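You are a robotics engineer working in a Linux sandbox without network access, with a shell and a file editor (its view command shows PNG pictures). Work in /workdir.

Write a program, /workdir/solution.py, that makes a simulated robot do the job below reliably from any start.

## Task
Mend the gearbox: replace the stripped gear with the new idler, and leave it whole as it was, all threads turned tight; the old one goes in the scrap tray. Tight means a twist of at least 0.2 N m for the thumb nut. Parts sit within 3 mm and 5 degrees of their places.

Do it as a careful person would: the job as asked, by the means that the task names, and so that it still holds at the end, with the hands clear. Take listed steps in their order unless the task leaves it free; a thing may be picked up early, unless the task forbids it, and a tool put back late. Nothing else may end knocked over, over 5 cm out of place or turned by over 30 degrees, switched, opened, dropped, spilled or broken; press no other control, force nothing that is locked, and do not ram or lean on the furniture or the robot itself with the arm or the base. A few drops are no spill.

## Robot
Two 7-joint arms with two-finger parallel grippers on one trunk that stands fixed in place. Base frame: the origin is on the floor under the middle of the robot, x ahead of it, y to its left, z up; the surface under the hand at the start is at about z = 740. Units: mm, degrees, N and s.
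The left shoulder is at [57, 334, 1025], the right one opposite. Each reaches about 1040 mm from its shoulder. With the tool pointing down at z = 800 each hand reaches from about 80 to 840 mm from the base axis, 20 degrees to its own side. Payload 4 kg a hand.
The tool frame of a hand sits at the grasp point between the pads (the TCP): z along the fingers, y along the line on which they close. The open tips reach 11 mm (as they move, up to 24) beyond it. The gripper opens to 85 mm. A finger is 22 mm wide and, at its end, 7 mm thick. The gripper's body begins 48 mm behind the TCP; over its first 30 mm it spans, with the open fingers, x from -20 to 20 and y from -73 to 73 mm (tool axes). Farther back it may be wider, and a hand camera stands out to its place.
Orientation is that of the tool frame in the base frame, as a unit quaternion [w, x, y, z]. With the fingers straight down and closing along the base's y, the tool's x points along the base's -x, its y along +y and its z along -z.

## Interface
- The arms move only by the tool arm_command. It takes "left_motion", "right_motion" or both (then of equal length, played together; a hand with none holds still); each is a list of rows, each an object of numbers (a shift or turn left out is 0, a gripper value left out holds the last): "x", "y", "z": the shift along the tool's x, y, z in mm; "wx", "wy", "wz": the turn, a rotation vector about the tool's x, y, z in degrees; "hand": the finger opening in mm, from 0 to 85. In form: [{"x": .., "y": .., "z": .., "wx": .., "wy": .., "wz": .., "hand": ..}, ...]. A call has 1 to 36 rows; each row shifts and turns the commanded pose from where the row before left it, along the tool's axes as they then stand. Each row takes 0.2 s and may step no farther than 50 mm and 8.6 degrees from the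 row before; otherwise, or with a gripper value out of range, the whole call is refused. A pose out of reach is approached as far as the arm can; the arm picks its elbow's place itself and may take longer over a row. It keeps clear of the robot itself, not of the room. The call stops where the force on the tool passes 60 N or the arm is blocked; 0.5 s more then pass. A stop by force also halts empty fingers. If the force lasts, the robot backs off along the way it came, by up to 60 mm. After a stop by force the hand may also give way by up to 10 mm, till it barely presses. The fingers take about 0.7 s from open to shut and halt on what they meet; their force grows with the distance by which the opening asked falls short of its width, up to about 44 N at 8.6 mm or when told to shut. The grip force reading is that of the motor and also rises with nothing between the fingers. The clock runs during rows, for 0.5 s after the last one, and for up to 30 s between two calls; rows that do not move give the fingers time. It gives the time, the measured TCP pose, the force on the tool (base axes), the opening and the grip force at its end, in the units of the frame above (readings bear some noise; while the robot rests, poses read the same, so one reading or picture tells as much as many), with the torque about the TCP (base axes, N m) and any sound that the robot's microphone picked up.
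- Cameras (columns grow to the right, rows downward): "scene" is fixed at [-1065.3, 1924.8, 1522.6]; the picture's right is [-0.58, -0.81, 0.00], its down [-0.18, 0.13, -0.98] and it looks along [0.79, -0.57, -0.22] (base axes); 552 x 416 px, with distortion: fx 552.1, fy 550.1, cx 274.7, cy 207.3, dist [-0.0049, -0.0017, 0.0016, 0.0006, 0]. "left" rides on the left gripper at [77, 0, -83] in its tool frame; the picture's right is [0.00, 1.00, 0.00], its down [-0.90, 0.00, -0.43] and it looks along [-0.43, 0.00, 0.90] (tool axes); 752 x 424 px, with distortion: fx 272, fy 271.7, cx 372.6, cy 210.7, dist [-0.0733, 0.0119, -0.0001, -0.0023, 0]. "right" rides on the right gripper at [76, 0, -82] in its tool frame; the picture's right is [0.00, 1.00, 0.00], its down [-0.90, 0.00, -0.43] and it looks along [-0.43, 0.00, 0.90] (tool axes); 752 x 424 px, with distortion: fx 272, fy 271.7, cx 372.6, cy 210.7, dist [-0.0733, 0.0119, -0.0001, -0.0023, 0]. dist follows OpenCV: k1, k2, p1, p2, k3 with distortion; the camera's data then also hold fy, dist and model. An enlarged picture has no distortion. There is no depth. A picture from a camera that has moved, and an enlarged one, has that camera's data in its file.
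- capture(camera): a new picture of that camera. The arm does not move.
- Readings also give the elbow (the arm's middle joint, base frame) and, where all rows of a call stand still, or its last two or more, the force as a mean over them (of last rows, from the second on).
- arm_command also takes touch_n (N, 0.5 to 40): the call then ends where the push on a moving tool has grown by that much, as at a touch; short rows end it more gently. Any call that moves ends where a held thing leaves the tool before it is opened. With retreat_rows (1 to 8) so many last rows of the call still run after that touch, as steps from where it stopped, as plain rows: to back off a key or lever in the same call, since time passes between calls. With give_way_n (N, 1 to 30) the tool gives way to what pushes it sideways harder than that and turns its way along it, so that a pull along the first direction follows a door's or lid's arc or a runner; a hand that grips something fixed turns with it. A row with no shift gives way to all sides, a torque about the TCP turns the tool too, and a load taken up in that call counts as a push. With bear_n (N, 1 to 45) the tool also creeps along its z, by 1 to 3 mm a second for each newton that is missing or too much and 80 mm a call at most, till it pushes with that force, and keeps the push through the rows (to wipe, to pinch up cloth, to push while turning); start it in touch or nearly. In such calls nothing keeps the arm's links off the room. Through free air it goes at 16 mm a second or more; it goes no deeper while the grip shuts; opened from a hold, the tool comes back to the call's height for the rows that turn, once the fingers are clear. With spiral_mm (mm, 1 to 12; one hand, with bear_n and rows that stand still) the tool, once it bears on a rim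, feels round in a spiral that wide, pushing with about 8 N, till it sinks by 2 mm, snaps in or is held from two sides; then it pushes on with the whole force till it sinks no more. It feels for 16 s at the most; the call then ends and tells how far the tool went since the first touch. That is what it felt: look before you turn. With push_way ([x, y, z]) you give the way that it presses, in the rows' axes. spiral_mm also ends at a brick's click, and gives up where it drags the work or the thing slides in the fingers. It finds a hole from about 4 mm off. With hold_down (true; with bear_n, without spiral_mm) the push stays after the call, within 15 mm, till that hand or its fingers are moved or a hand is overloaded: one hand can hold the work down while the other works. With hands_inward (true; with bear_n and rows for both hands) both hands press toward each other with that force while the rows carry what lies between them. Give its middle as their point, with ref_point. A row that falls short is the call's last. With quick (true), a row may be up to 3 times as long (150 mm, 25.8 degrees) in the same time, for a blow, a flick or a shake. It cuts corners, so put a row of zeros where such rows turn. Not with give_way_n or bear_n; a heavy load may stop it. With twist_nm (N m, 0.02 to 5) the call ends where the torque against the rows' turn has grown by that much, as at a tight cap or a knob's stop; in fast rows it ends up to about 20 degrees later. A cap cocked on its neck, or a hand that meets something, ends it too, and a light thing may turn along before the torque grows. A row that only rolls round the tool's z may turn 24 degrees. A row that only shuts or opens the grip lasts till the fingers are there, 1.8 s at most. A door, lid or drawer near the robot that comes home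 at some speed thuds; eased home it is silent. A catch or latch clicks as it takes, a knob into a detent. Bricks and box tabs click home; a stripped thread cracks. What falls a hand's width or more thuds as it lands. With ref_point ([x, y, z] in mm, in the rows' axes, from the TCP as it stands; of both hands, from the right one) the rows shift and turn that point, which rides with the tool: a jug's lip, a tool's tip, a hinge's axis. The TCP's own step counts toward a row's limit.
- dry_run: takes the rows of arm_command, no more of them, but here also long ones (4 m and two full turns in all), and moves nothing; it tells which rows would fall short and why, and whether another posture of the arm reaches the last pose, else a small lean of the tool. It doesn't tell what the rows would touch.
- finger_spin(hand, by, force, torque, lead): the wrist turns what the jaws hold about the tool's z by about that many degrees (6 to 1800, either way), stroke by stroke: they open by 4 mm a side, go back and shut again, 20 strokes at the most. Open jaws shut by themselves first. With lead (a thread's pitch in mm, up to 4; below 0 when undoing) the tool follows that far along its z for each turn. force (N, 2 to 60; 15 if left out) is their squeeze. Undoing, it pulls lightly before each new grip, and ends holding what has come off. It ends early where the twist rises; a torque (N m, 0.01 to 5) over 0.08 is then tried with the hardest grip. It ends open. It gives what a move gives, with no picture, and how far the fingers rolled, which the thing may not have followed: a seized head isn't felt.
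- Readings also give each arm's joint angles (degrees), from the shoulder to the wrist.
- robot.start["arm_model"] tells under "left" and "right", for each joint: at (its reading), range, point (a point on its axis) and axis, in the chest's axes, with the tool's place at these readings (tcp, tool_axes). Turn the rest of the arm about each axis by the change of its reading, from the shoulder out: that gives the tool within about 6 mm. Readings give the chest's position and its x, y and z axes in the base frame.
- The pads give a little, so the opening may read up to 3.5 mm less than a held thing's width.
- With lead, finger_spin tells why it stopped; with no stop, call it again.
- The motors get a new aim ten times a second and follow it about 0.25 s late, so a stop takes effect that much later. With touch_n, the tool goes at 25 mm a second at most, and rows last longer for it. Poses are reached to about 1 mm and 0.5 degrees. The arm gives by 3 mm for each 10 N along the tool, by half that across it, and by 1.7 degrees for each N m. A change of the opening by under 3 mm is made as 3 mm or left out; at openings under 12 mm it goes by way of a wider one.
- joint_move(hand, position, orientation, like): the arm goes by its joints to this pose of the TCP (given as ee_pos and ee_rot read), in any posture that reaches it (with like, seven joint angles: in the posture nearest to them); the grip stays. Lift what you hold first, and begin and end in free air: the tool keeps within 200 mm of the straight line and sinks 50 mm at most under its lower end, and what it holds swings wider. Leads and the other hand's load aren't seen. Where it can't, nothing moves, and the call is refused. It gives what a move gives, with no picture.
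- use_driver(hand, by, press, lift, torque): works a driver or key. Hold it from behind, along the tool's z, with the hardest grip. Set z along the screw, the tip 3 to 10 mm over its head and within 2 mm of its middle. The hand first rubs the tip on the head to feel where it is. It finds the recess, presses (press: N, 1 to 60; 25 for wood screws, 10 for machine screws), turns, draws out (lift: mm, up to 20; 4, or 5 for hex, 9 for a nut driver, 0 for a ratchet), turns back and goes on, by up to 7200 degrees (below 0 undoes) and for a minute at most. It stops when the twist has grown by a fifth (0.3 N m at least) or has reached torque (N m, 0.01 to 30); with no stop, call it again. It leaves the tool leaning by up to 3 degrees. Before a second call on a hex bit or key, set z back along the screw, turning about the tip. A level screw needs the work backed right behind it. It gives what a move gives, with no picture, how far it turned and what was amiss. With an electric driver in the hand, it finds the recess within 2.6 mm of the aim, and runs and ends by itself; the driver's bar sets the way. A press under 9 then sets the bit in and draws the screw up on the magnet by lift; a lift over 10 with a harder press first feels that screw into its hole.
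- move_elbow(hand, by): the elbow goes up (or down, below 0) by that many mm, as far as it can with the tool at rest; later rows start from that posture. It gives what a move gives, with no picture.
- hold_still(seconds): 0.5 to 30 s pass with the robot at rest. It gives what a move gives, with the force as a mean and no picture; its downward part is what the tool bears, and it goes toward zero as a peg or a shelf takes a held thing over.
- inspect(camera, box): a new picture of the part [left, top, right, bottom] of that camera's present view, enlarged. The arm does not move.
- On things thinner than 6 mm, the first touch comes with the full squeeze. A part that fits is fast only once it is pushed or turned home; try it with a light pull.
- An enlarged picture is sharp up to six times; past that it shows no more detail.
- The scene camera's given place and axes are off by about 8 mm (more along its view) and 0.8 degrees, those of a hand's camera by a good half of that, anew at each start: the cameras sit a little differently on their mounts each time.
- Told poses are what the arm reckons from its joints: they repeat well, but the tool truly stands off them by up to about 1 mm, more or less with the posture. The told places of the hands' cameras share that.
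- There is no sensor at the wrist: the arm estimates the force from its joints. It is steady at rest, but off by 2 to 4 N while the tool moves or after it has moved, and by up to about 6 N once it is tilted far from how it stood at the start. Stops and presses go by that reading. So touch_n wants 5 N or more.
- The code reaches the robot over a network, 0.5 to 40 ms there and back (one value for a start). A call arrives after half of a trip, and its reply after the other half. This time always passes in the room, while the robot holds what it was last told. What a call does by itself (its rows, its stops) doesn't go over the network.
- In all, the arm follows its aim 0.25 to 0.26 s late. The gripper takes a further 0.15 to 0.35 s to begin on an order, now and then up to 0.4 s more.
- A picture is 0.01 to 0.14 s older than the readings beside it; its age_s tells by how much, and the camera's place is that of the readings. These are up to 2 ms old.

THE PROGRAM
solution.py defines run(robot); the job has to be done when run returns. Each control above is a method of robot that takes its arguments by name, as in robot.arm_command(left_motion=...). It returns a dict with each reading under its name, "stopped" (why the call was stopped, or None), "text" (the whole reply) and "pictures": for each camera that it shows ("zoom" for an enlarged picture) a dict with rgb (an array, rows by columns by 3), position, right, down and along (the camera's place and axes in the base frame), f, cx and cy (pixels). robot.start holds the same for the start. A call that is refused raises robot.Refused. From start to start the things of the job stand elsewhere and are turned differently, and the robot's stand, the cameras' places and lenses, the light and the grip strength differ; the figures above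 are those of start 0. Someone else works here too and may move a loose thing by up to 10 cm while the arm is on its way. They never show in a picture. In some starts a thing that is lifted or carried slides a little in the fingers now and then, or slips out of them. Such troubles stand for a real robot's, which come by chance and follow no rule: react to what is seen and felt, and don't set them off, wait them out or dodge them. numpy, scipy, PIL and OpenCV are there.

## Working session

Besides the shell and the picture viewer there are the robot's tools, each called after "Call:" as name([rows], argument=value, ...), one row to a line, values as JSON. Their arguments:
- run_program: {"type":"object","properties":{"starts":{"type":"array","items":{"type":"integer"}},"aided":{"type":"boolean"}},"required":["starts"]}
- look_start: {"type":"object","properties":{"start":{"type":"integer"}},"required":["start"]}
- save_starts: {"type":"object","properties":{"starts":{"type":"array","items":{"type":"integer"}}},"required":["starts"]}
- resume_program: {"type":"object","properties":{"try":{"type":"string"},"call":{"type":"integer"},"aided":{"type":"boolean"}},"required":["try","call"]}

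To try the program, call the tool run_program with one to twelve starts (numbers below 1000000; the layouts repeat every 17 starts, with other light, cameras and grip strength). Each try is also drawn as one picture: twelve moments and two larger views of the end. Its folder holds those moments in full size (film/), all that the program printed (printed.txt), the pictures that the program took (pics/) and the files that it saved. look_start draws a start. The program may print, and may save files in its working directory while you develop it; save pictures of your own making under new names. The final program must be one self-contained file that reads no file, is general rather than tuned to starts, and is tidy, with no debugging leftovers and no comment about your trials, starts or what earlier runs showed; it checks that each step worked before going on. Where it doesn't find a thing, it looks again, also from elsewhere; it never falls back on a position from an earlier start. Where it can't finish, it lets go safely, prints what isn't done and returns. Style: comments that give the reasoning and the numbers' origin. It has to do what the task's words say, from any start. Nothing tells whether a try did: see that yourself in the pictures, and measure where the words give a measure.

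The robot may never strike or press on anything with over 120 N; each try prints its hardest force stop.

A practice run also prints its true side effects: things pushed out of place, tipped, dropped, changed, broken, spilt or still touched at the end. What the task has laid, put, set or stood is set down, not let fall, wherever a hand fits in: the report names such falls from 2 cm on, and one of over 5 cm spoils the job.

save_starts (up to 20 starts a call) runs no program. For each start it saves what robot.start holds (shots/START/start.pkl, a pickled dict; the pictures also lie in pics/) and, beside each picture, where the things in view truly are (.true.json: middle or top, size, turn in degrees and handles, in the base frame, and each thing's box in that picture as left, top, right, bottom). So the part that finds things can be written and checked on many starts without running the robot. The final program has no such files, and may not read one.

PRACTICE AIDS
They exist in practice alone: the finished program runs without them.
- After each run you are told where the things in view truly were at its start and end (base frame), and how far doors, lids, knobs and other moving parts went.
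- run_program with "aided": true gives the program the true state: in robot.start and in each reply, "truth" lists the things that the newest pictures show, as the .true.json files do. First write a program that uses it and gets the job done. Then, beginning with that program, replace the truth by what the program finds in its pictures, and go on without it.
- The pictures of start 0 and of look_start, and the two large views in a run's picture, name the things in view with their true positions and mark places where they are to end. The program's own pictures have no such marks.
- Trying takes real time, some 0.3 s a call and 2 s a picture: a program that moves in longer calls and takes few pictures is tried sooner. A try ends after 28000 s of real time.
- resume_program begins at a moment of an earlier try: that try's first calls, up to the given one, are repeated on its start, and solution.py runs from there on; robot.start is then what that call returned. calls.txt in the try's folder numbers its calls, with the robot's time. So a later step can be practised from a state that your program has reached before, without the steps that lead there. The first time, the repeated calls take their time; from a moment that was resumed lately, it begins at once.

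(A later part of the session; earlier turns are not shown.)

```bash
cd /workdir && cat src/15_lie.py src/20_box.py
```

```text
# ---------------------------------------------------------------------------- fallen parts
class Lie(namedtuple("Lie", "face frame quality")):
    """How a part lies: the middle of its top face, and its axes as a matrix's columns."""

    @property
    def axis(self):
        return self.frame[:, 2]

    def shapes(self, kind, most=np.inf):
        return [self.face + shape @ self.frame.T for shape in kind.shapes(most)]


def tipped_frames(most, step):
    """Frames whose axes are spread evenly, up to that angle from the vertical."""
    return [turn(azimuth * UP) @ turn([0.0, tip, 0.0]) for tip in np.arange(0, most + 1, step)
            for azimuth in np.linspace(0, 360, max(1, round(360 * np.sin(np.radians(tip)) / step)), endpoint=False)]


class Screen:
    """A view's evidence for a colour, on a plane through a point and square to the line of sight.
    The colour counts for a part and the bench against it. Glare may well be on a part;
    anything else may be behind it or hide it."""

    def __init__(self, view, colour, point, reach, cell):
        self.eye, self.point, self.cell = view.camera()[0], point, cell
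        self.sight = (point - self.eye) / np.linalg.norm(point - self.eye)
        self.axes = np.array(plane_axes(-self.sight))
        self.half = int(reach / cell)
        masks = view.colours()
        evidence = np.select([masks[colour], masks["bench"] | masks["red"] | masks["blue"], view.rgb[..., 0] > 235],
                             [1.0, -1.0, 0.7], -0.3).astype(np.float32)
        steps = np.moveaxis(np.mgrid[-self.half:self.half + 1, -self.half:self.half + 1], 0, -1) * cell
        self.evidence = view.sample(evidence, point + steps @ self.axes)

    def cells(self, points):
        """Where points appear, in cells from the middle."""
        rays = points - self.eye
        hits = self.eye + rays * ((self.point - self.eye) @ self.sight / (rays @ self.sight))[:, None]
        return (hits - self.point) @ self.axes.T / self.cell

    def sums(self, shapes):
        """The evidence within the shapes' outline in mm2, for every shift of it."""
        corners = [self.cells(shape) for shape in shapes]
        half = int(np.abs(np.vstack(corners)).max()) + 1
        mask = np.zeros((2 * half + 1,) * 2, np.uint8)
        for points in corners:
            hull = cv2.convexHull(((points[:, ::-1] + half) * 16).astype(np.int32))
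            cv2.fillConvexPoly(mask, hull, 1, shift=4)
        return cv2.filter2D(self.evidence, -1, mask.astype(np.float32), borderType=cv2.BORDER_CONSTANT) * self.cell ** 2


def match_body(views, kind, lie, search, bench, height_at):
    """The lie near this one whose outlines suit the views best. search: how far it may shift and
    in what steps, then how far it may tip and in what steps. The quality is the evidence over
    the area that the part shows when upright."""
    reach, step, most, angle = search
    pivot = lie.face - lie.axis * kind.pivot
    offsets = np.stack(np.meshgrid(*(np.arange(-r, r + 0.1, step) for r in reach)), -1).reshape(-1, 3)
    screens = [Screen(view, kind.colour, pivot, 1.3 * max(reach) + kind.radius + 8, max(0.4, step / 2)) for view in views]
    spots = [tuple(np.clip(np.round(s.cells(pivot + offsets)).astype(int) + s.half, 0, 2 * s.half).T) for s in screens]
    best, highest = lie._replace(quality=-np.inf), height_at(pivot + offsets) - bench
    for frame in lie.frame @ np.array(tipped_frames(most, angle)):
        trial = Lie(pivot + frame[:, 2] * kind.pivot, frame, 0.0)
        # Teeth and gaps even out at a gear's pitch circle.
        shapes = trial.shapes(kind, PITCH_RADIUS)
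        score = np.mean([s.sums(shapes)[spot] for s, spot in zip(screens, spots)], 0) / (np.pi * kind.radius ** 2)
        # It can be neither in the bench nor in the air, and is likelier on it than on something else.
        over = np.vstack(trial.shapes(kind))[:, 2].min() + offsets[:, 2] - bench
        score -= np.where((over < -2) | (over > highest), 9.0, np.clip(over - 1, 0, 4) * 0.008)
        k = int(np.argmax(score))
        if score[k] > best.quality:
            best = Lie(trial.face + offsets[k], frame, float(score[k]))
    return best


def bore_evidence(views, kind, lie):
    """How clearly the views show the bore's mouth where this lie has it, beyond the 0.35 that
    any edges may score."""
    total = 0.0
    for view in views:
        sight = view.camera()[0] - lie.face
        facing = sight @ lie.axis / np.linalg.norm(sight)
        if abs(facing) > 0.5:
            mouth = lie.face - lie.axis * kind.height * (facing < 0)
            total += max(0.0, search_face(view, kind.rings[1:], mouth, 3.0, lie.axis * np.sign(facing))[1] - 0.35)
    return total / len(views)


def find_body(views, kind, guess, bench, height_at):
    """How a nut or gear lies near the guess, from its outlines: roughly, then ever more finely."""
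    def refined(lie, *searches):
        for search in searches:
            lie = match_body(views, kind, lie, search, bench, height_at)
        return lie

    fine = ((3, 3, 4), 0.5, 16, 4)
    lie = refined(Lie(at_height(guess, bench + 45 + kind.pivot), np.eye(3), 0.0),
                  ((42, 42, 42), 3.0, 180, 45), ((12, 12, 18), 1.5, 180, 15), fine)
    # From above, the widest cylinder hides much of the rest, so a lie the other way up may have
    # nearly the same outline. The bore's mouth tells them apart.
    other = Lie(lie.face - 2 * kind.pivot * lie.axis, lie.frame @ turn([180.0, 0, 0]), 0.0)
    other = refined(other, ((9, 9, 15), 1.5, 135 if kind is NUT else 30, 15 if kind is NUT else 10), fine)
    dbg('   sides', [(round(slant(x.axis)), round(x.quality, 2), round(bore_evidence(views, kind, x), 2)) for x in (lie, other)])  #DBG
    lie = max(lie, other, key=lambda lie: lie.quality + 0.8 * bore_evidence(views, kind, lie))
    if kind is NUT and lie.quality > 0.3:
        # A nut's foot lies in the dark, so the top face tells more surely whether it is upright.
        faces = [find_face(view, kind.rings, lie.face + (UP - lie.axis) * kind.pivot, 6.0, 3) for view in views]
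        if np.median([face.quality for face in faces]) > 0.8:
            centre = np.mean([face.centre for face in faces if face.quality > 0.8], 0)
            return Lie(centre, np.eye(3), lie.quality)
    # Outlines give the slant to 10 degrees. On the bench a part rests on its side or its top,
    # and a nut also on both its rims.
    for rest in (90.0, 180.0, 58.0) if kind is NUT else (90.0, 180.0):
        if abs(slant(lie.axis) - rest) < 13 and np.vstack(lie.shapes(kind))[:, 2].min() < bench + 4:
            frame = turn(bearing(lie.axis) * UP) @ turn([0.0, rest, 0.0])
            return Lie(lie.face + (frame[:, 2] - lie.axis) * kind.pivot, frame, lie.quality)
    return lie


# ---------------------------------------------------------------------------- cover and gears by their edges
def circles(radii, count, x, down):
    """Points round level circles, each with its tangent."""
    return [(*(radius * heading(angle) + [x, 0, -down]), *heading(angle + 90))
            for radius in radii for angle in np.arange(count) * 360 / count]


def cover_lines(from_below):
    """The circles at the near ends of the knob and the bush, then both rims of the clear plate."""
    lines = (circles(COVER.rings, KNOB_POINTS // 2, 0.0, KNOB_HEIGHT if from_below else 0.0)
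             + circles(BUSH_RINGS, 18, -BUSH_BACK, KNOB_HEIGHT if from_below else BUSH_DOWN))
    for side, down in product((-1, 1), (KNOB_HEIGHT, COVER.height)):
        lines += [(x - SHAFT_AT, side * COVER_HALF[1], -down, 1, 0, 0) for x in np.linspace(-88, 88, 20)]
        lines += [(side * COVER_HALF[0] - SHAFT_AT, y, -down, 0, 1, 0) for y in np.linspace(-15, 15, 5)]
    return lines


def gear_lines():
    """The circles on the hub, then each tooth's flanks and the root beside it."""
    down = IDLER.height - GEAR_FACE
    tooth = [((x, side * y, -down), heading(-side * slope)) for x, y, slope in TOOTH_FLANK for side in (-1, 1)]
    tooth += [(ROOT_RADIUS * heading(angle) - down * UP, heading(angle + 90)) for angle in (6.5, 8.5)]
    teeth = [np.reshape(tooth @ turn(k * 360 / TEETH * UP), (-1, 6)) for k in range(TEETH)]
    return np.vstack([circles(IDLER.rings, TEETH, 0.0, 0.0), *teeth])


KNOB_POINTS = 48
COVER_LINES = np.array([cover_lines(False), cover_lines(True)])
GEAR_LINES = np.array([gear_lines()] * 2)
CLEAR_FIT = 0.33                # a true fit gives 0.4 to 0.8, by the light
TILT_DOUBT = 3.0                # a round part's shape tells its tilt to a degree or two only


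class Matcher:
    """Fits a part's lines, as seen from above and from below, to the edges in some views. A round
    face alone won't do here: the steel knob may mirror the very colour of the bench, and in
    bright light the idler's hub is white on white."""

    ROUGH, FINE = 2.2, 0.7      # pixels by which the edges are smeared

    def __init__(self, views, lines):
        self.views, self.lines = views, lines
        fields = [np.dstack(edge_field(cv2.GaussianBlur(view.rgb.astype(np.float32), (0, 0), 0.8))) for view in views]
        self.fields = {blur: [cv2.GaussianBlur(field, (0, 0), blur) for field in fields]
                       for blur in (self.ROUGH, self.FINE)}

    def best(self, faces, frames, blur=ROUGH, count=None):
        """The best of these poses, by the first so many points. Foreshortened lines count for less."""
        scores, to_world = np.zeros(len(faces)), frames.transpose(0, 2, 1)
        for view, field in zip(self.views, self.fields[blur]):
            below = np.sum((view.camera()[0] - faces) * frames[..., 2], 1) < -KNOB_HEIGHT
            lines = self.lines[below.astype(int), :count]
            points = faces[:, None] + lines[..., :3] @ to_world
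            pixels = view.project(points)
            u, v = np.moveaxis(view.project(points + lines[..., 3:] @ to_world) - pixels, -1, 0)
            cos, sin = np.moveaxis(cv2.remap(field, pixels.astype(np.float32), None, cv2.INTER_LINEAR), -1, 0)
            agreement = (cos * (u * u - v * v) - 2 * sin * u * v) / (np.hypot(u, v) + 1e-9)
            scores += agreement.mean(1) * view.pixel_size(faces[0]) / len(self.views)
        k = int(np.argmax(scores))
        return Lie(faces[k], frames[k], float(scores[k]))

    def refine(self, lie, turns):
        """By random steps that shrink. turns: the degrees about each axis that move the lines as
        much as a millimetre does. Along the line of sight it takes longer steps, too."""
        random, sight = np.random.default_rng(0), lie.face - self.views[0].camera()[0]
        ways = np.vstack([np.eye(3), 3 * sight / np.linalg.norm(sight)])
        for size in 1.5 * 0.83 ** np.arange(16):
            steps = random.normal(size=(200, 7)) * size * (random.random((200, 7)) < 0.4)
            steps[0] = 0.0
            lie = self.best(lie.face + steps[:, :4] @ ways, lie.frame @ turn(steps[:, 4:] * turns),
                            self.ROUGH if size > 0.5 else self.FINE)
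        return lie


def cover_around(matcher, centre, normal, most=0, over=False):
    """The cover whose knob has its top there (with over, its foot), tipped by most degrees or
    less from that normal. Rings and edges abound in the gearbox, so it counts only if its
    bush is seen to be brass."""
    frames = np.array([frame_of(normal) @ tip @ turn(spin * UP) @ turn([180.0 * over, 0, 0])
                       for tip in tipped_frames(most, 6) for spin in np.arange(0, 360, 2.0 if most else 0.5)])
    lie = matcher.refine(matcher.best(centre + over * KNOB_HEIGHT * frames[..., 2], frames), (4.0, 1.5, 1.0))
    bush = np.array(circles([np.mean(BUSH_RINGS)], 18, -BUSH_BACK, BUSH_DOWN + 1))[None, :, :3]
    brass = max(view.sample(view.colours()["brass"].astype(np.float32), lie.face + bush @ lie.frame.T).mean()
                for view in matcher.views)
    return lie if brass > 0.5 else lie._replace(quality=0.0)


def gear_around(matcher, guess, normal, reach, heights):
    """The gear whose hub has its top within reach of the guess, or of places on the same line of sight."""
    sight, frame = guess - matcher.views[0].camera()[0], frame_of(normal)
    grid = np.mgrid[-reach:reach:0.8, -reach:reach:0.8].reshape(2, -1).T @ frame.T[:2]
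    starts = [matcher.best(guess + sight * height / (sight @ normal) + grid, np.array([frame @ turn(phase * UP)] * len(grid)))
              for height in heights for phase in np.arange(0, 360 / TEETH, 2.5)]
    level = matcher.refine(max(starts, key=lambda lie: lie.quality), (0.0, 0.0, 2.0))
    tipped = matcher.refine(level, (4.0, 4.0, 2.0))
    return tipped if np.linalg.norm(tilt_onto(normal, tipped.axis)) > TILT_DOUBT else level


def likely_knobs(view, guess, bench, decoys):
    """Round faces of the knob's size near the guess, at any slant that this view can tell.
    decoys: where other round faces are known to be."""
    sight = guess - view.camera()[0]
    starts = [(*search_face(view, COVER.rings, guess + sight * (bench + height - guess[2]) / sight[2], 70.0, normal, decoys), normal)
              for height in (20, 45, 70) for normal in np.array(tipped_frames(66, 22))[..., 2]
              if normal @ sight < -0.45 * np.linalg.norm(sight)]
    pixels = []
    for centre, _, normal in sorted(starts, key=lambda start: -start[1]):
        if len(pixels) < 12 and sum(np.linalg.norm(view.project(centre) - other) < 15 for other in pixels) < 3:
            pixels.append(view.project(centre))
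            yield fit_face(view, COVER.rings, centre, normal, 5)


def find_cover(views, guess, bench, decoys):
    """How the cover lies near the guess. One view suggests the knob, all of them tell its distance,
    and the bush and the plate's rim tell the rest. The knob looks alike from above and below."""
    matcher, knobs, chosen = Matcher(views, COVER_LINES), [], []
    for view in views:
        for knob in likely_knobs(view, guess, bench, decoys):
            ray = knob.centre - view.camera()[0]
            faces = knob.centre + np.outer(np.arange(-30, 30), ray / np.linalg.norm(ray))
            knobs.append(matcher.best(faces, np.array([frame_of(knob.normal)] * len(faces)), count=KNOB_POINTS))
    for knob in sorted(knobs, key=lambda knob: -knob.quality):
        if all(np.linalg.norm(knob.face - other) > 4 for other in [*decoys, *(other.face for other in chosen)]):
            chosen.append(knob)
    return max((cover_around(matcher, knob.face, knob.axis, 12, over) for knob in chosen[:8] for over in (False, True)),
               key=lambda lie: lie.quality, default=Lie(guess, np.eye(3), 0.0))


def measure(view, kind, guess, normal, reach, heights, may_tip):
    """From one close view: how a part lies whose top face is near the guess, or None. The frame's
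    first axis is along the cover or toward a tooth."""
    if kind in (OLD_GEAR, IDLER):
        lie = gear_around(Matcher([view], GEAR_LINES), guess, normal, reach, heights)
        return lie if lie.quality > CLEAR_FIT else None
    face = find_face(view, kind.rings, guess, reach, 5 if may_tip else 2 if kind is COVER else 3, heights, normal)
    dbg('   face', kind.name, 'q %.2f' % face.quality, 'tilt %.1f' % slant(face.normal))  #DBG
    if may_tip and (kind is COVER or np.linalg.norm(tilt_onto(normal, face.normal)) < TILT_DOUBT):
        face = fit_face(view, kind.rings, face.centre, normal, 3)._replace(quality=face.quality)
    if kind is COVER:
        lie = cover_around(Matcher([view], COVER_LINES), face.centre, normal, 18 * may_tip)
        return lie if lie.quality > CLEAR_FIT else None
    # Any bore fits half of the circles, and an upturned nut 0.65 of them.
    return Lie(face.centre, frame_of(face.normal), face.quality) if face.quality > 0.7 else None


# ---------------------------------------------------------------------------- the gearbox
class Box(namedtuple("Box", "middle yaw")):
    """The gearbox's pose: its middle on the bench top, and the bearing of its length."""

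    def point(self, along, height=0.0, across=0.0):
        return self.middle + along * heading(self.yaw) + across * heading(self.yaw + 90) + height * UP


# How the closed gearbox looks from above: colour, radius, height, places (along, across), weight.
GEARBOX_LOOK = (
    ("brass", 10, NUT_SEAT + 12, [(along, 0) for along in STUD_AT], 1.0),
    ("blue", 24, GEAR_SEAT + GEAR_FACE, [(SHAFT_AT - BUSH_BACK, 0)], 1.5),
    ("blue", 8, 5, [(along, across) for along in (-111, 111) for across in (-12, 12)], 0.25),
    ("blue", 20, GEAR_SEAT + GEAR_FACE, [(25, 0)], -1.0),
    ("brass", 10, NUT_SEAT + 12, [(along, across) for along in STUD_AT for across in (-40, 40)], -0.5),
    ("bench", 14, GEAR_SEAT, [(-60, 0), (0, 0), (60, 0)], -0.5),
    ("bench", 10, 0, [(along, across) for along in (-90, 0, 90) for across in (-80, 80)], 0.25),
)


def match_gearbox(views):
    """The pose within the arms' reach that best explains the views, and its score."""
    cell = 3.0
    x, y = np.mgrid[200:1000:cell, -700:700:cell]
    layers = []
    for colour, radius, height, places, weight in GEARBOX_LOOK:
        points = np.stack([x, y, np.full_like(x, BENCH_Z + height)], -1)
        seen = [view.sample(view.colours()[colour].astype(np.float32), points) for view in views]
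        size = (int(round(1.8 * radius / cell)) | 1,) * 2
        shares = [cv2.blur(part, size) for part in seen]
        # A finger may hide a mark in one view, so the best view speaks for a mark.
        layers.append((np.max(shares, 0) if weight > 0 else np.mean(shares, 0), places, weight))
    best = (-np.inf, None)
    for yaw in range(-180, 180, 4):
        score = np.zeros(x.shape, np.float32)
        for layer, places, weight in layers:
            for along, across in places:
                dx, dy, _ = (along * heading(yaw) + across * heading(yaw + 90)) / cell
                score += weight * cv2.warpAffine(layer, np.float32([[1, 0, -dy], [0, 1, -dx]]), x.shape[::-1])
        i, j = np.unravel_index(np.argmax(score), score.shape)
        if score[i, j] > best[0]:
            best = (float(score[i, j]), Box(np.array([x[i, j], y[i, j], BENCH_Z]), float(yaw)))
    return best[1], best[0]


def gearbox_marks(box):
    """The round faces on the closed gearbox: their circles and their places."""
    return ([(NUT.rings, box.point(along, NUT_SEAT + NUT.height)) for along in STUD_AT]
            + [(COVER.rings, box.point(SHAFT_AT, COVER_SEAT + COVER.height))])


def adjust(eye, box, sightings):
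    """Fit the camera's error and the gearbox's pose to sightings (view, mark, pixel, distance).
    Gives the gearbox and each sighting's miss in mm."""
    views = list({id(s[0]): s[0] for s in sightings}.values())

    def misses(values):
        error, marks = values[:6], gearbox_marks(Box(values[6:9], values[9]))
        result = []
        for view, mark, pixel, distance in sightings:
            point = marks[mark][1] + values[10:].reshape(-1, 3)[views.index(view)]
            across = (view.project(point, error) - pixel) * distance / view.focal[0]
            # A circle's size tells its distance some ten times less well than its place.
            result.append([*across, 0.1 * (np.linalg.norm(point - view.camera(error)[0]) - distance)])
        return np.array(result)

    def residuals(values):
        # Spreads by the task: the mount some 5 mm and 0.5 degrees, each told pose up to 1 mm.
        soft = np.arcsinh(misses(values).ravel() / 0.15)
        return np.r_[soft, values[:3] / 5, values[3:6] / 0.5, (values[8] - BENCH_Z) / 2, values[10:] / 0.4]

    values = least_squares(residuals, np.r_[eye.error, box.middle, box.yaw, np.zeros(3 * len(views))]).x
    eye.error = values[:6]
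    return Box(values[6:9], float(values[9])), np.linalg.norm(misses(values), axis=1)


def sight_marks(view, box, reach):
    """The gearbox's round faces that show well in this view."""
    sightings = []
    for mark, (rings, place) in enumerate(gearbox_marks(box)):
        if view.sees(place, 15):
            face = find_face(view, rings, place, reach, 3, (0.0, -7.0, 7.0) if reach > 8 else (0.0,))
            if face.quality > 0.6 and abs(face.centre[2] - place[2]) < 2 + reach:
                distance = np.linalg.norm(face.centre - view.camera()[0])
                sightings.append((view, mark, view.project(face.centre), distance))
    return sightings


def round_patches(views, colour, radius, z, area):
    """Places in the area (an array of points) where a view shows a lone round patch of the
    colour, most distinct first."""
    cell = float(area[1, 0, 0] - area[0, 0, 0])
    points = np.dstack([area[..., :2], np.full(area.shape[:2], z)])
    span = int((radius + 18) / cell) + 1
    distance = np.hypot(*np.mgrid[-span:span + 1, -span:span + 1]) * cell
    inner, outer = distance <= radius - 1, (distance > radius + 8) & (distance < radius + 18)
    kernel = (inner / inner.sum() - outer / outer.sum()).astype(np.float32)
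    score = np.max([cv2.filter2D(view.sample(view.colours()[colour].astype(np.float32), points), -1, kernel)
                    for view in views], 0)
    smooth = cv2.GaussianBlur(score, (0, 0), 1.0)
    peaks = (smooth == ndimage.maximum_filter(smooth, 2 * span + 1)) & (score > 0.4)
    order = np.argsort(-score[peaks])
    return list(zip(points[peaks][order], score[peaks][order]))


def match_tray(views, area, allowed):
    """The red tray's footprint and the share of it that is seen red. Bare bench within the
    outline counts against a place, and red outside; what is hidden counts neither way."""
    cell = float(area[1, 0, 0] - area[0, 0, 0])
    points = np.dstack([area[..., :2], np.full(area.shape[:2], BENCH_Z + TRAY_HEIGHT / 2)])
    red, bench = (np.mean([view.sample(view.colours()[colour].astype(np.float32), points) for view in views], 0)
                  for colour in ("red", "bench"))
    seen = np.maximum(red + bench, 0.5 / len(views))
    red, bench = red / seen, bench / seen
    span = int((np.hypot(*TRAY_HALF) + 20) / cell)
    dx, dy = np.mgrid[-span:span + 1, -span:span + 1] * cell
    best = (-np.inf, None, 0.0)
    for yaw in range(0, 180, 6):
        c, s, _ = heading(yaw)
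        beyond = np.maximum(np.abs(dx * c + dy * s) - TRAY_HALF[0], np.abs(dy * c - dx * s) - TRAY_HALF[1])
        inner, outer = (beyond <= 0).astype(np.float32), ((beyond > 0) & (beyond < 20)).astype(np.float32)
        share = cv2.filter2D(red, -1, inner / inner.sum())
        score = share + cv2.filter2D(bench - red, -1, outer / inner.sum() / 2) - cv2.filter2D(bench, -1, inner / inner.sum())
        i, j = np.unravel_index(np.argmax(np.where(allowed, score, -9)), score.shape)
        if score[i, j] > best[0]:
            best = (score[i, j], Footprint(at_height(points[i, j], BENCH_Z), yaw, TRAY_HALF, TRAY_HEIGHT), share[i, j])
    return best[1], float(best[2])
```

```bash
cd /workdir && ls; ls dev; cat dev/build.py; cat dev/debug*.py 2>/dev/null | head -80; cat dev/lib.py; cat /tmp/s1.py; ls tries 2>/dev/null | tail -30
```

```text
dev
pics
runs
shots
solution.py
src
start0
build.py
debug_tail.py
drop_any.py
drop_nut.py
e1.py
e2.py
e3.py
e4.py
e5.py
e6.py
e7.py
e8.py
e9.py
ed.py
geo0.py
geo1.py
lib.py
log.sh
mont.py
src_v1
src_v2
src_v3
src_v4
t_bush.py
t_coarse.py
t_col.py
t_col2.py
t_lay.py
t_model.py
t_ring.py
t_rise.py
xlib.py
import glob,sys,re
s=''.join(open(f).read() for f in sorted(glob.glob('/workdir/src/*.py')))
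if 'final' in sys.argv:
    s=''.join(l for l in s.splitlines(True) if not l.rstrip().endswith('#DBG'))
else:
    s+=open('/workdir/dev/debug_tail.py').read()
    if len(sys.argv)>1: s+=open(sys.argv[1]).read()
open('/workdir/solution.py','w').write(s)
compile(s,'solution.py','exec'); print(len(s.splitlines()),'lines')


# ======================================================================== development only
import pickle, time, traceback
np.set_printoptions(suppress=True, precision=2, linewidth=220)
_T = {'t': 0.0}
_log = open('log.txt', 'w')
def dbg(*a):
    print('%4.0f' % _T['t'], *a, file=_log); _log.flush()
def dbg_save(name, obj):
    views, box = obj
    pickle.dump(([v.picture for v in views], views[0].eye.error, views[0].eye.bench_tint, tuple(box)), open(name + '.pkl', 'wb'))
def dbg_map(job):
    m = job.map
    h = m.ground.copy()
    im = np.zeros(h.shape + (3,), np.uint8)
    im[m.top > 0] = (60, 60, 60); im[m.bare] = (60, 140, 60)
    im[h > 0] = np.stack([h * 0 + 255, 255 - h * 0.9, h * 0.9], -1)[h > 0].astype(np.uint8)
    for p in m.things.values(): im[m.covered(p)] = im[m.covered(p)] // 2 + np.array([0, 0, 120], np.uint8)
    cv2.imwrite('map.png', cv2.resize(im[::-1, ::-1], None, fx=2, fy=2, interpolation=cv2.INTER_NEAREST))
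_view_init = View.__init__
def _init(self, picture, eye):
    _view_init(self, picture, eye); self.picture = picture
View.__init__ = _init
class Spy:
    def __init__(s, robot):
        s._r = robot; s.start = robot.start; s.Refused = robot.Refused; s.replies = []; s.npic = 0
    def __getattr__(s, name):
        def call(**kw):
            r = getattr(s._r, name)(**kw)
            _T['t'] = r.get('time', _T['t'])
            s.replies.append((name, kw, r))
            extra = [x for x in r['text'].split('\n') if not x.startswith(('left_', 'right_', 'chest', 'time', 'left joints', 'right joints'))]
            if name == 'arm_command':
                extra = [x for x in extra if 'changed by as much' not in x]
                if extra: dbg('   call', len(s.replies), extra)
            elif name in ('capture', 'inspect'):
                dbg('   pic call', len(s.replies), name)
            return r
        return call
_run = run
def run(robot):
    spy = Spy(robot)
    t0 = time.process_time()
    try:
        _run(spy)
    except Exception:
        print(traceback.format_exc()[-900:])
    print('time', _T['t'], 'calls', len(spy.replies), 'cpu %.0f' % (time.process_time() - t0))
    reps = []
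    for name, kw, r in spy.replies:
        r = dict(r)
        if 'pictures' in r: r['pictures'] = {k: dict(v, rgb=cv2.imencode('.png', v['rgb'])[1]) for k, v in r['pictures'].items()}
        reps.append((name, kw, r))
    pickle.dump((dict(robot.start), reps), open('replies.pkl', 'wb'))
_LIES = []
def dbg_lie(job, hand, part, guess, views, lie):
    middle = lie.face - lie.axis * part.kind.height / 2
    truth = hand.robot.replies[-1][2].get('truth') or []
    name = {'cover': 'gearbox cover'}.get(part.kind.name, part.kind.name)
    if part.kind is COVER: middle = middle - SHAFT_AT * lie.frame[:, 0]
    near = sorted((t for t in truth if t['name'] == name), key=lambda t: gap(t['centre'], middle))[:1]
    t = near[0] if near else None
    dbg('LIE', len(_LIES), part.label, middle.round(1), 'slant %.0f az %.0f q %.2f' % (slant(lie.axis), bearing(lie.axis), lie.quality), ('| err %s tilt %s' % ((middle - t['centre']).round(0), t['tilt'])) if t else '')
    wipe = [np.array(s) for o in job.parts if o is not part and not o.astray for s in o.shapes()[:len(o.kind.body)]]
    _LIES.append(dict(kind=part.kind.name, guess=guess, pics=[dict(v.picture, rgb=cv2.imencode('.png', v.rgb)[1]) for v in views], err=hand.eye.error, tint=hand.eye.bench_tint, bench=hand.bench, box=tuple(job.box), wipe=wipe, truth=t, lie=tuple(lie)))
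    pickle.dump(_LIES, open('lies.pkl', 'wb'))
import pickle,json,sys,glob,time
exec(''.join(open(f).read() for f in sorted(glob.glob('/workdir/src/*.py'))))
np.set_printoptions(suppress=True,precision=2,linewidth=200)
def dbg(*a): pass
def dbg_save(*a): pass
def dbg_map(*a): pass
def load(run):
    start,reps=pickle.load(open(f'/workdir/runs/{run}/replies.pkl','rb'))
    return start,reps
def picture(reps,n):
    (k,p),=reps[n-1][2]['pictures'].items()
    return dict(p,rgb=cv2.imdecode(p['rgb'],1))
def eyes(run):
    out={}
    for h in ('left','right'):
        pics,err,tint,box=pickle.load(open(f'/workdir/runs/{run}/cal_{h}.pkl','rb'))
        e=Eye(); e.error=err; e.bench_tint=tint; out[h]=(e,Box(*box),[View(p,e) for p in pics])
    return out
def view_at(run,reps,n,E=None):
    E=E or eyes(run); return View(picture(reps,n),E[reps[n-1][1]['camera']][0])
def sheet(tiles,cols,out='/tmp/a.png'):
    tiles=list(tiles)
    while len(tiles)%cols: tiles.append(tiles[0]*0)
    cv2.imwrite(out,np.vstack([np.hstack(tiles[k:k+cols]) for k in range(0,len(tiles),cols)]))
exec(open('/workdir/dev/lib.py').read())
run='025_start201'; start,reps=load(run); E=eyes(run)
T=[]
ns=[n+1 for n,(name,kw,r) in enumerate(reps) if name=='capture' and 182<n<195]
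for n in ns:
    v=view_at(run,reps,n,E); im=v.rgb.copy()
    c=v.project(np.array([805,-186,750.])).astype(int); cv2.circle(im,tuple(map(int,c)),22,(255,0,0),1); print(n,c)
    T.append(im[...,::-1])
sheet(T,2)
```

```bash
cd /workdir && cp -r src dev/src_v5 && cat dev/ed.py dev/log.sh; cat /tmp/r2.py; W=200 dev/log.sh 025_start201 "pic call\|stroke" | sed -n '/MISHAP/,$p' | head -60; ls runs | tail -30
```

```text
def sub(f,a,b):
    f='/workdir/src/'+f.replace('.py','')+'.py'; s=open(f).read(); assert s.count(a)>=1,(f,a); open(f,'w').write(s.replace(a,b))
def between(f,a,z,b):
    f='/workdir/src/'+f.replace('.py','')+'.py'; s=open(f).read(); i=s.index(a); j=s.index(z,i) if z else len(s); open(f,'w').write(s[:i]+b+s[j:])
#!/bin/bash
# usage: log.sh run [pattern to drop]
grep -v "pic call\|${2:-zzzz}" /workdir/runs/$1/log.txt | sed 's/array//g; s/Footprint//; s/np.float64//g; s/  */ /g' | cut -c1-${W:-170}
exec(open('/workdir/dev/lib.py').read())
from multiprocessing import Pool
cv2.setNumThreads(1)
def go(run):
    start,reps=load(run); E=eyes(run)
    class R: pass
    r=R(); r.start=start
    job=Job(r)
    for h in job.hands: h.eye.error,h.eye.bench_tint,h.box=E[h.name][0].error,E[h.name][0].bench_tint,E[h.name][1]
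    for n,(name,kw,rep) in enumerate(reps[:45]):
        if name=='capture' and rep.get('time',0)<60: job.views.append(view_at(run,reps,n+1,E))
    job.box=job.hands[0].box; job.update_map(); job.list_parts()
    d=ndimage.distance_transform_edt(job.map.top)*4; s=run
    for along,nut in job.nuts.items():
        hand=job.nut_hand(along); goal=Station(nut.seat,None,(0,),True)
        st=job.free_station(nut,hand,planned_grip(NUT,0),toward_robot(goal.face),job.leads_to(NUT,goal))
        nut.face=st.face; job.map.note(nut.label,nut.footprint())
        s+=f' | stud edge {d[job.map.cells(nut.seat)]:.0f} -> {st.face[:2].round()} by {(st.face-nut.seat)[:2].round()} edge {d[job.map.cells(st.face)]:.0f}'
    m=job.map; h=m.ground.copy(); im=np.zeros(h.shape+(3,),np.uint8); im[m.top>0]=(60,60,60); im[m.bare]=(60,140,60); im[h>0]=(200,200,200)
    for k,p in m.things.items(): im[m.covered(p)]=(0,200,255) if 'nut' in k else (200,120,0) if k=='cover' else (0,0,200) if k=='tray' else (255,255,255) if k=='idler' else (120,60,60)
    c=m.cells(job.box.middle); im=np.pad(im,((80,80),(80,80),(0,0)))[c[0]+20:c[0]+140,c[1]:c[1]+160][::-1,::-1]
    return s,cv2.putText(cv2.resize(im,None,fx=2,fy=2,interpolation=0),run[4:],(4,14),0,0.5,(0,0,255))
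runs=['012_start0','021_start1','021_start19','021_start20','021_start21','021_start5','024_start108','021_start7','024_start110','024_start111','013_start10','014_start11','014_start12','014_start13','014_start14','024_start100','012_start16']
with Pool(2) as p: res=p.map(go,runs)
for s,_ in res: print(s)
sheet([im for _,im in res],5)
 443 MISHAP the thumb nut slipped out of the fingers
 447 travel left [689.25 103.26 930. ] yaw -0 [ 0. -0. 0.] top 848 stretch 706 bend 88 [ 1. 88. 160.] off 0.7 
 452 travel left [627.21 94.47 930. ] yaw 177 [ 0. -0. 0.] top 848 stretch 654 bend 77 [-25. 80. -6.] off 1.0 
 452 candidates thumb nut 1 []
 458 travel left [ 592.64 41.1 1040. ] yaw -9 [ 0. -0. 0.] top 848 stretch 691 bend 94 [ 2. 94. 160.] off 0.3 
 463 travel left [ 585.81 21.42 1040. ] yaw 169 [ 0. -0. 0.] top 848 stretch 694 bend 95 [-22. 97. -10.] off 0.8 
 463 candidates thumb nut 1 [(0.08, ([627., -27.])), (-0.23, ([555., 648.])), (-0.5, ([555., 651.]))]
 466 travel left [632.89 -12.72 855. ] yaw 249 [ 0. -0. 0.] top 848 stretch 686 bend 76 [-37. 82. -84.] off 1.0 
 470 travel left [634.17 -39.88 855. ] yaw 117 [ 0. -0. 0.] top 848 stretch 702 bend 80 [-17. 80. 36.] off 1.3 
 474 travel left [612.54 -23.4 855. ] yaw -13 [ 0. -0. 0.] top 848 stretch 675 bend 74 [ 4. 74. 158.] off 1.3 
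 474 sides [(106, 0.06, 0.1), (104, 0.03, 0.01)]
 474 LIE 1 thumb nut 1 [628.6 -21.2 804.8] slant 106 az 111 q 0.06 
 485 travel left [545.52 636.53 859. ] yaw 52 [ 0. -0. 0.] top 859 stretch 592 bend 60 [ -6. 61. 165.] off 1.8 
 489 travel left [569.69 649. 859. ] yaw 182 [ 0. -0. 0.] top 859 stretch 618 bend 64 [-31. 70. 50.] off 1.3 
 493 travel left [544.61 659.5 859. ] yaw 314 [ 0. -0. 0.] top 859 stretch 603 bend 62 [-52. 78. -66.] off 1.0 
 493 sides [(161, 0.97, 0.0), (160, 0.97, 0.0)]
 493 LIE 2 thumb nut 1 [556.9 668.3 752. ] slant 161 az 120 q 0.97 
 493 hold cost 12.5 left handle 0 to 90 lean 20 from yaw 144 [-10.86 52.86 0. ] open 38.0 covered 8.9
 502 travel left [530.79 679.39 791.62] yaw 144 [-10.86 52.86 0. ] top 797 stretch 515 bend 28 [-65. 50. 152.] off 0.5 
 507 rescue thumb nut 1 touched False [-0.24 0.34 -0.03] w 30.8
 513 call 209 ['stopped in row 15 (left hand): the held thing left the tool; the commanded pose is now the measured one']
 513 MISHAP the thumb nut slipped out of the fingers
 518 travel left [588.68 640.93 930. ] yaw 50 [ 0. -0. 0.] top 820 stretch 650 bend 76 [ -3. 76. 163.] off 0.5 
 523 travel left [529.12 573.47 930. ] yaw 227 [ 0. -0. 0.] top 859 stretch 571 bend 65 [-30. 72. 4.] off 0.9 
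 523 candidates thumb nut 1 [(0.84, ([556., 667.])), (0.61, ([556., 667.]))]
 526 travel left [546.03 678.04 855. ] yaw 315 [ 0. -0. 0.] top 820 stretch 614 bend 63 [-50. 78. -69.] off 0.8 
 530 travel left [571.37 668.17 855. ] yaw 183 [ 0. -0. 0.] top 820 stretch 629 bend 66 [-30. 71. 49.] off 1.0 
 534 travel left [547.52 655.11 855. ] yaw 53 [ 0. -0. 0.] top 820 stretch 603 bend 61 [ -4. 62. 163.] off 0.7 
 534 sides [(158, 1.04, 0.0), (159, 1.04, 0.0)]
 534 LIE 3 thumb nut 1 [556.5 670.5 751.9] slant 159 az -116 q 1.04 
 534 hold cost 14.7 left handle 0 to 90 lean -56 from yaw 37 [-10.31 -15.72 0. ] open 37.9 covered 7.3
 539 travel left [544.29 669.21 800.82] yaw 37 [-10.31 -15.72 0. ] top 798 stretch 513 bend 27 [ 12. 28. 175.] off 0.6 
 545 rescue thumb nut 1 touched False [0.13 0.01 1.02] w 30.4
 549 call 226 ['stops so far: 1, the hardest at 65 N', 'stopped in row 5 (left hand): the force on the tool passed its limit at 65 N (the readings are from after the stop); the commanded pose is now t
 549 travel left [587.44 198.93 801.94] yaw 217 [ 0. 56. 0.] top 868 stretch 439 bend 11 [ 34. 29. 154.] off 472.9 stopped in row 5 (left hand): the force on the tool passed its limit at 65 N (the rea
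 549 MISHAP the left arm didn't get where it was going (stopped in row 5 (left hand): the force on the tool passed its limit at 65 N (the readings are from after the stop); the commanded pose is now t
 551 call 227 ['stops so far: 1, the hardest at 65 N', 'stopped in row 8 (left hand): the held thing left the tool; the commanded pose is now the measured one']
 552 call 228 ['stops so far: 1, the hardest at 65 N']
 554 call 229 ['stops so far: 1, the hardest at 65 N']
 554 travel left [572.36 687.56 930. ] yaw 54 [ 0. -0. 0.] top 778 stretch 661 bend 78 [ 21. 80. 149.] off 0.3 
 560 call 231 ['stops so far: 1, the hardest at 65 N']
 560 travel left [518.24 615.64 930. ] yaw 231 [ 0. -0. 0.] top 799 stretch 581 bend 66 [ -8. 67. -13.] off 0.3 
 560 candidates thumb nut 1 [(0.91, ([555., 669.])), (0.69, ([555., 667.])), (-0.01, ([483., 554.])), (-0.18, ([483., 464.]))]
 562 call 233 ['stops so far: 1, the hardest at 65 N']
 562 travel left [544.9 679.9 855. ] yaw 315 [ 0. -0. 0.] top 787 stretch 614 bend 63 [-26. 68. -82.] off 0.6 
 566 call 235 ['stops so far: 1, the hardest at 65 N']
 566 travel left [570.26 670.13 855. ] yaw 183 [ 0. -0. 0.] top 820 stretch 629 bend 66 [-0. 66. 31.] off 0.9 
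 570 call 237 ['stops so far: 1, the hardest at 65 N']
 570 travel left [546.47 656.98 855. ] yaw 53 [ 0. -0. 0.] top 820 stretch 603 bend 62 [ 26. 66. 144.] off 1.1 
 570 sides [(169, 1.01, 0.0), (152, 0.98, 0.0)]
 570 LIE 4 thumb nut 1 [556.3 668.6 752.7] slant 180 az 120 q 1.01 
 570 hold cost 13.5 left handle 0 to 90 lean 34 from yaw 150 [-0. 56. 0.] open 38.0 covered 7.3
 578 call 239 ['stops so far: 1, the hardest at 65 N']
 578 travel left [531.13 683.13 792. ] yaw 150 [-0. 56. 0.] top 796 stretch 543 bend 37 [-16. 39. 110.] off 1.5 
 580 call 240 ['stops so far: 1, the hardest at 65 N']
 583 call 241 ['stops so far: 1, the hardest at 65 N']
 584 call 242 ['stops so far: 1, the hardest at 65 N']
 584 rescue thumb nut 1 touched False [ 0.14 0.43 -0.13] w 30.0
 585 call 243 ['stops so far: 1, the hardest at 65 N']
 589 call 244 ['stops so far: 2, the hardest at 65 N', 'stopped in row 15 (left hand): the force on the tool passed its limit at 65 N (the readings are from after the stop); the commanded pose is now 
021_start21
021_start23
021_start5
021_start7
022_start2
022_start3
022_start7
022_start8
023_start0
023_start10
023_start2
023_start8
024_start100
024_start104
024_start108
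024_start110
024_start111
024_start117
025_start200
025_start201
025_start202
025_start203
025_start204
025_start205
025_start206
025_start207
025_start208
025_start209
025_start210
025_start211
```

View /workdir/runs/025_start201/map.png

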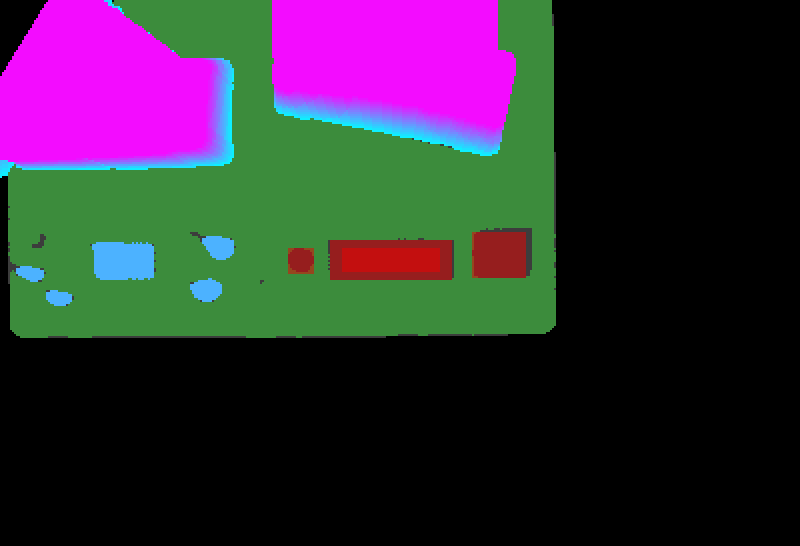

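```bash
cd /workdir && W=190 dev/log.sh 025_start203 "stroke\|pull" | sed -n '/fit the new idler/,$p' | head -50; W=190 dev/log.sh 025_start203 "stroke\|pull" | grep "gearbox\|tray\|idler" | head -20
```

```text
 370 ===== fit the new idler
 376 travel right [ 420. -500. 1070.] yaw -55 [0. 0. 0.] top 800 stretch 534 bend 79 [ 25. 84. 126.] off 3.3 
 382 travel left [765.44 52. 820.66] yaw 0 [ 0. -14. 0.] top 850 stretch 700 bend 64 [ 1. 63. 156.] off 0.5 
 382 examine idler (([771.51, 53.48, 762.54]), ([ 3.51, 1.48, -0.17]), 'yaw 1.2', 'q 0.75')
 388 close idler [-0.62 -0.06 0.34] w 19.6 force 39.4 False
 391 travel left [777.44 124. 813.48] yaw 0 [ 0. -14. 0.] top 814 stretch 685 bend 58 [ -0. 58. 163.] off 0.7 
 395 set down idler [780. 124. 762.71] above 0.3 True
 399 travel left [778.64 124.27 820.26] yaw -15 [ 0. -10. 0.] top 776 stretch 705 bend 68 [ 10. 69. 175.] off 0.7 
 399 examine idler (([780.22, 124.65, 762.32]), ([-0.17, 0.85, -0.39]), 'yaw 0.9', 'q 0.74')
 404 close idler [ 0.3 -1.28 0.14] w 20.0 force 39.0 False
 407 travel left [778.24 124.47 790.26] yaw -15 [ 0. -10. 0.] top 788 stretch 701 bend 64 [ 11. 64. 175.] off 0.7 
 409 set down idler [780. 124. 762.71] above -0.1 True
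 413 travel left [778.73 124.32 820.26] yaw -15 [ 0. -10. 0.] top 776 stretch 705 bend 68 [ 11. 68. 176.] off 0.4 
 413 examine idler (([780.28, 124.22, 762.45]), ([-0.21, 0.37, -0.26]), 'yaw 1.0', 'q 0.75')
 419 close idler [ 0.47 -0.46 0.04] w 20.0 force 38.8 False
 421 travel left [778.24 124.47 790.26] yaw -15 [ 0. -10. 0.] top 788 stretch 701 bend 64 [ 11. 64. 175.] off 0.6 
 423 set down idler [780. 124. 762.71] above 0.0 True
 426 Traceback (most recent call last):
 File "solution.py", line 2161, in run
 job.persist(step)
 ~~~~~~~~~~~^^^^^^
 File "solution.py", line 2120, in persist
 return step()
 File "solution.py", line 2089, in fit_idler
 hand = self.take(self.idler, Station(seat_for(self.box), None, SMALL_LEAN, True))
 File "solution.py", line 1701, in take
 raise Failed(f"the {part.label} can't be brought within reach of its place")
<run_path>.Failed: the idler can't be brought within reach of its place

 434 travel left [ 420. 500. 1070.] yaw 55 [0. 0. 0.] top 850 stretch 534 bend 79 [ -1. 80. 152.] off 2.8 
 0 ===== find the gearbox and calibrate the cameras
 2 gearbox Box(middle=([677., 11., 740.]), yaw=92.0) 4.48086404800415
 2 tray (middle=([ 700., -212., 740.]), yaw=90, half=(55.0, 45.0), height=25.0) 0.9931100010871887
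 2 idler (middle=([768., 52., 750.]), yaw=0.0, half=(26.0, 26.0), height=22.5)
 9 tray (middle=([ 696., -208., 740.]), yaw=90, half=(55.0, 45.0), height=25.0) 0.999194860458374
 9 idler (middle=([772., 52., 750.]), yaw=0.0, half=(26.0, 26.0), height=22.5)
 37 tray (middle=([ 692., -208., 740.]), yaw=90, half=(55.0, 45.0), height=25.0) 0.999907374382019
 37 idler (middle=([772., 56., 750.]), yaw=0.0, half=(26.0, 26.0), height=22.5)
 54 tray (middle=([ 692., -208., 740.]), yaw=90, half=(55.0, 45.0), height=25.0) 0.9995099902153015
 54 idler (middle=([768., 52., 750.]), yaw=0.0, half=(26.0, 26.0), height=22.5)
 334 ===== put the stripped gear in the scrap tray
 361 tray (middle=([ 688., -204., 740.]), yaw=84, half=(55.0, 45.0), height=25.0) 0.7009439468383789
 370 tray (middle=([ 692., -204., 740.]), yaw=96, half=(55.0, 45.0), height=25.0) 0.7681795358657837
 370 ===== fit the new idler
 382 examine idler (([771.51, 53.48, 762.54]), ([ 3.51, 1.48, -0.17]), 'yaw 1.2', 'q 0.75')
 388 close idler [-0.62 -0.06 0.34] w 19.6 force 39.4 False
 395 set down idler [780. 124. 762.71] above 0.3 True
 399 examine idler (([780.22, 124.65, 762.32]), ([-0.17, 0.85, -0.39]), 'yaw 0.9', 'q 0.74')
 404 close idler [ 0.3 -1.28 0.14] w 20.0 force 39.0 False
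 409 set down idler [780. 124. 762.71] above -0.1 True
```

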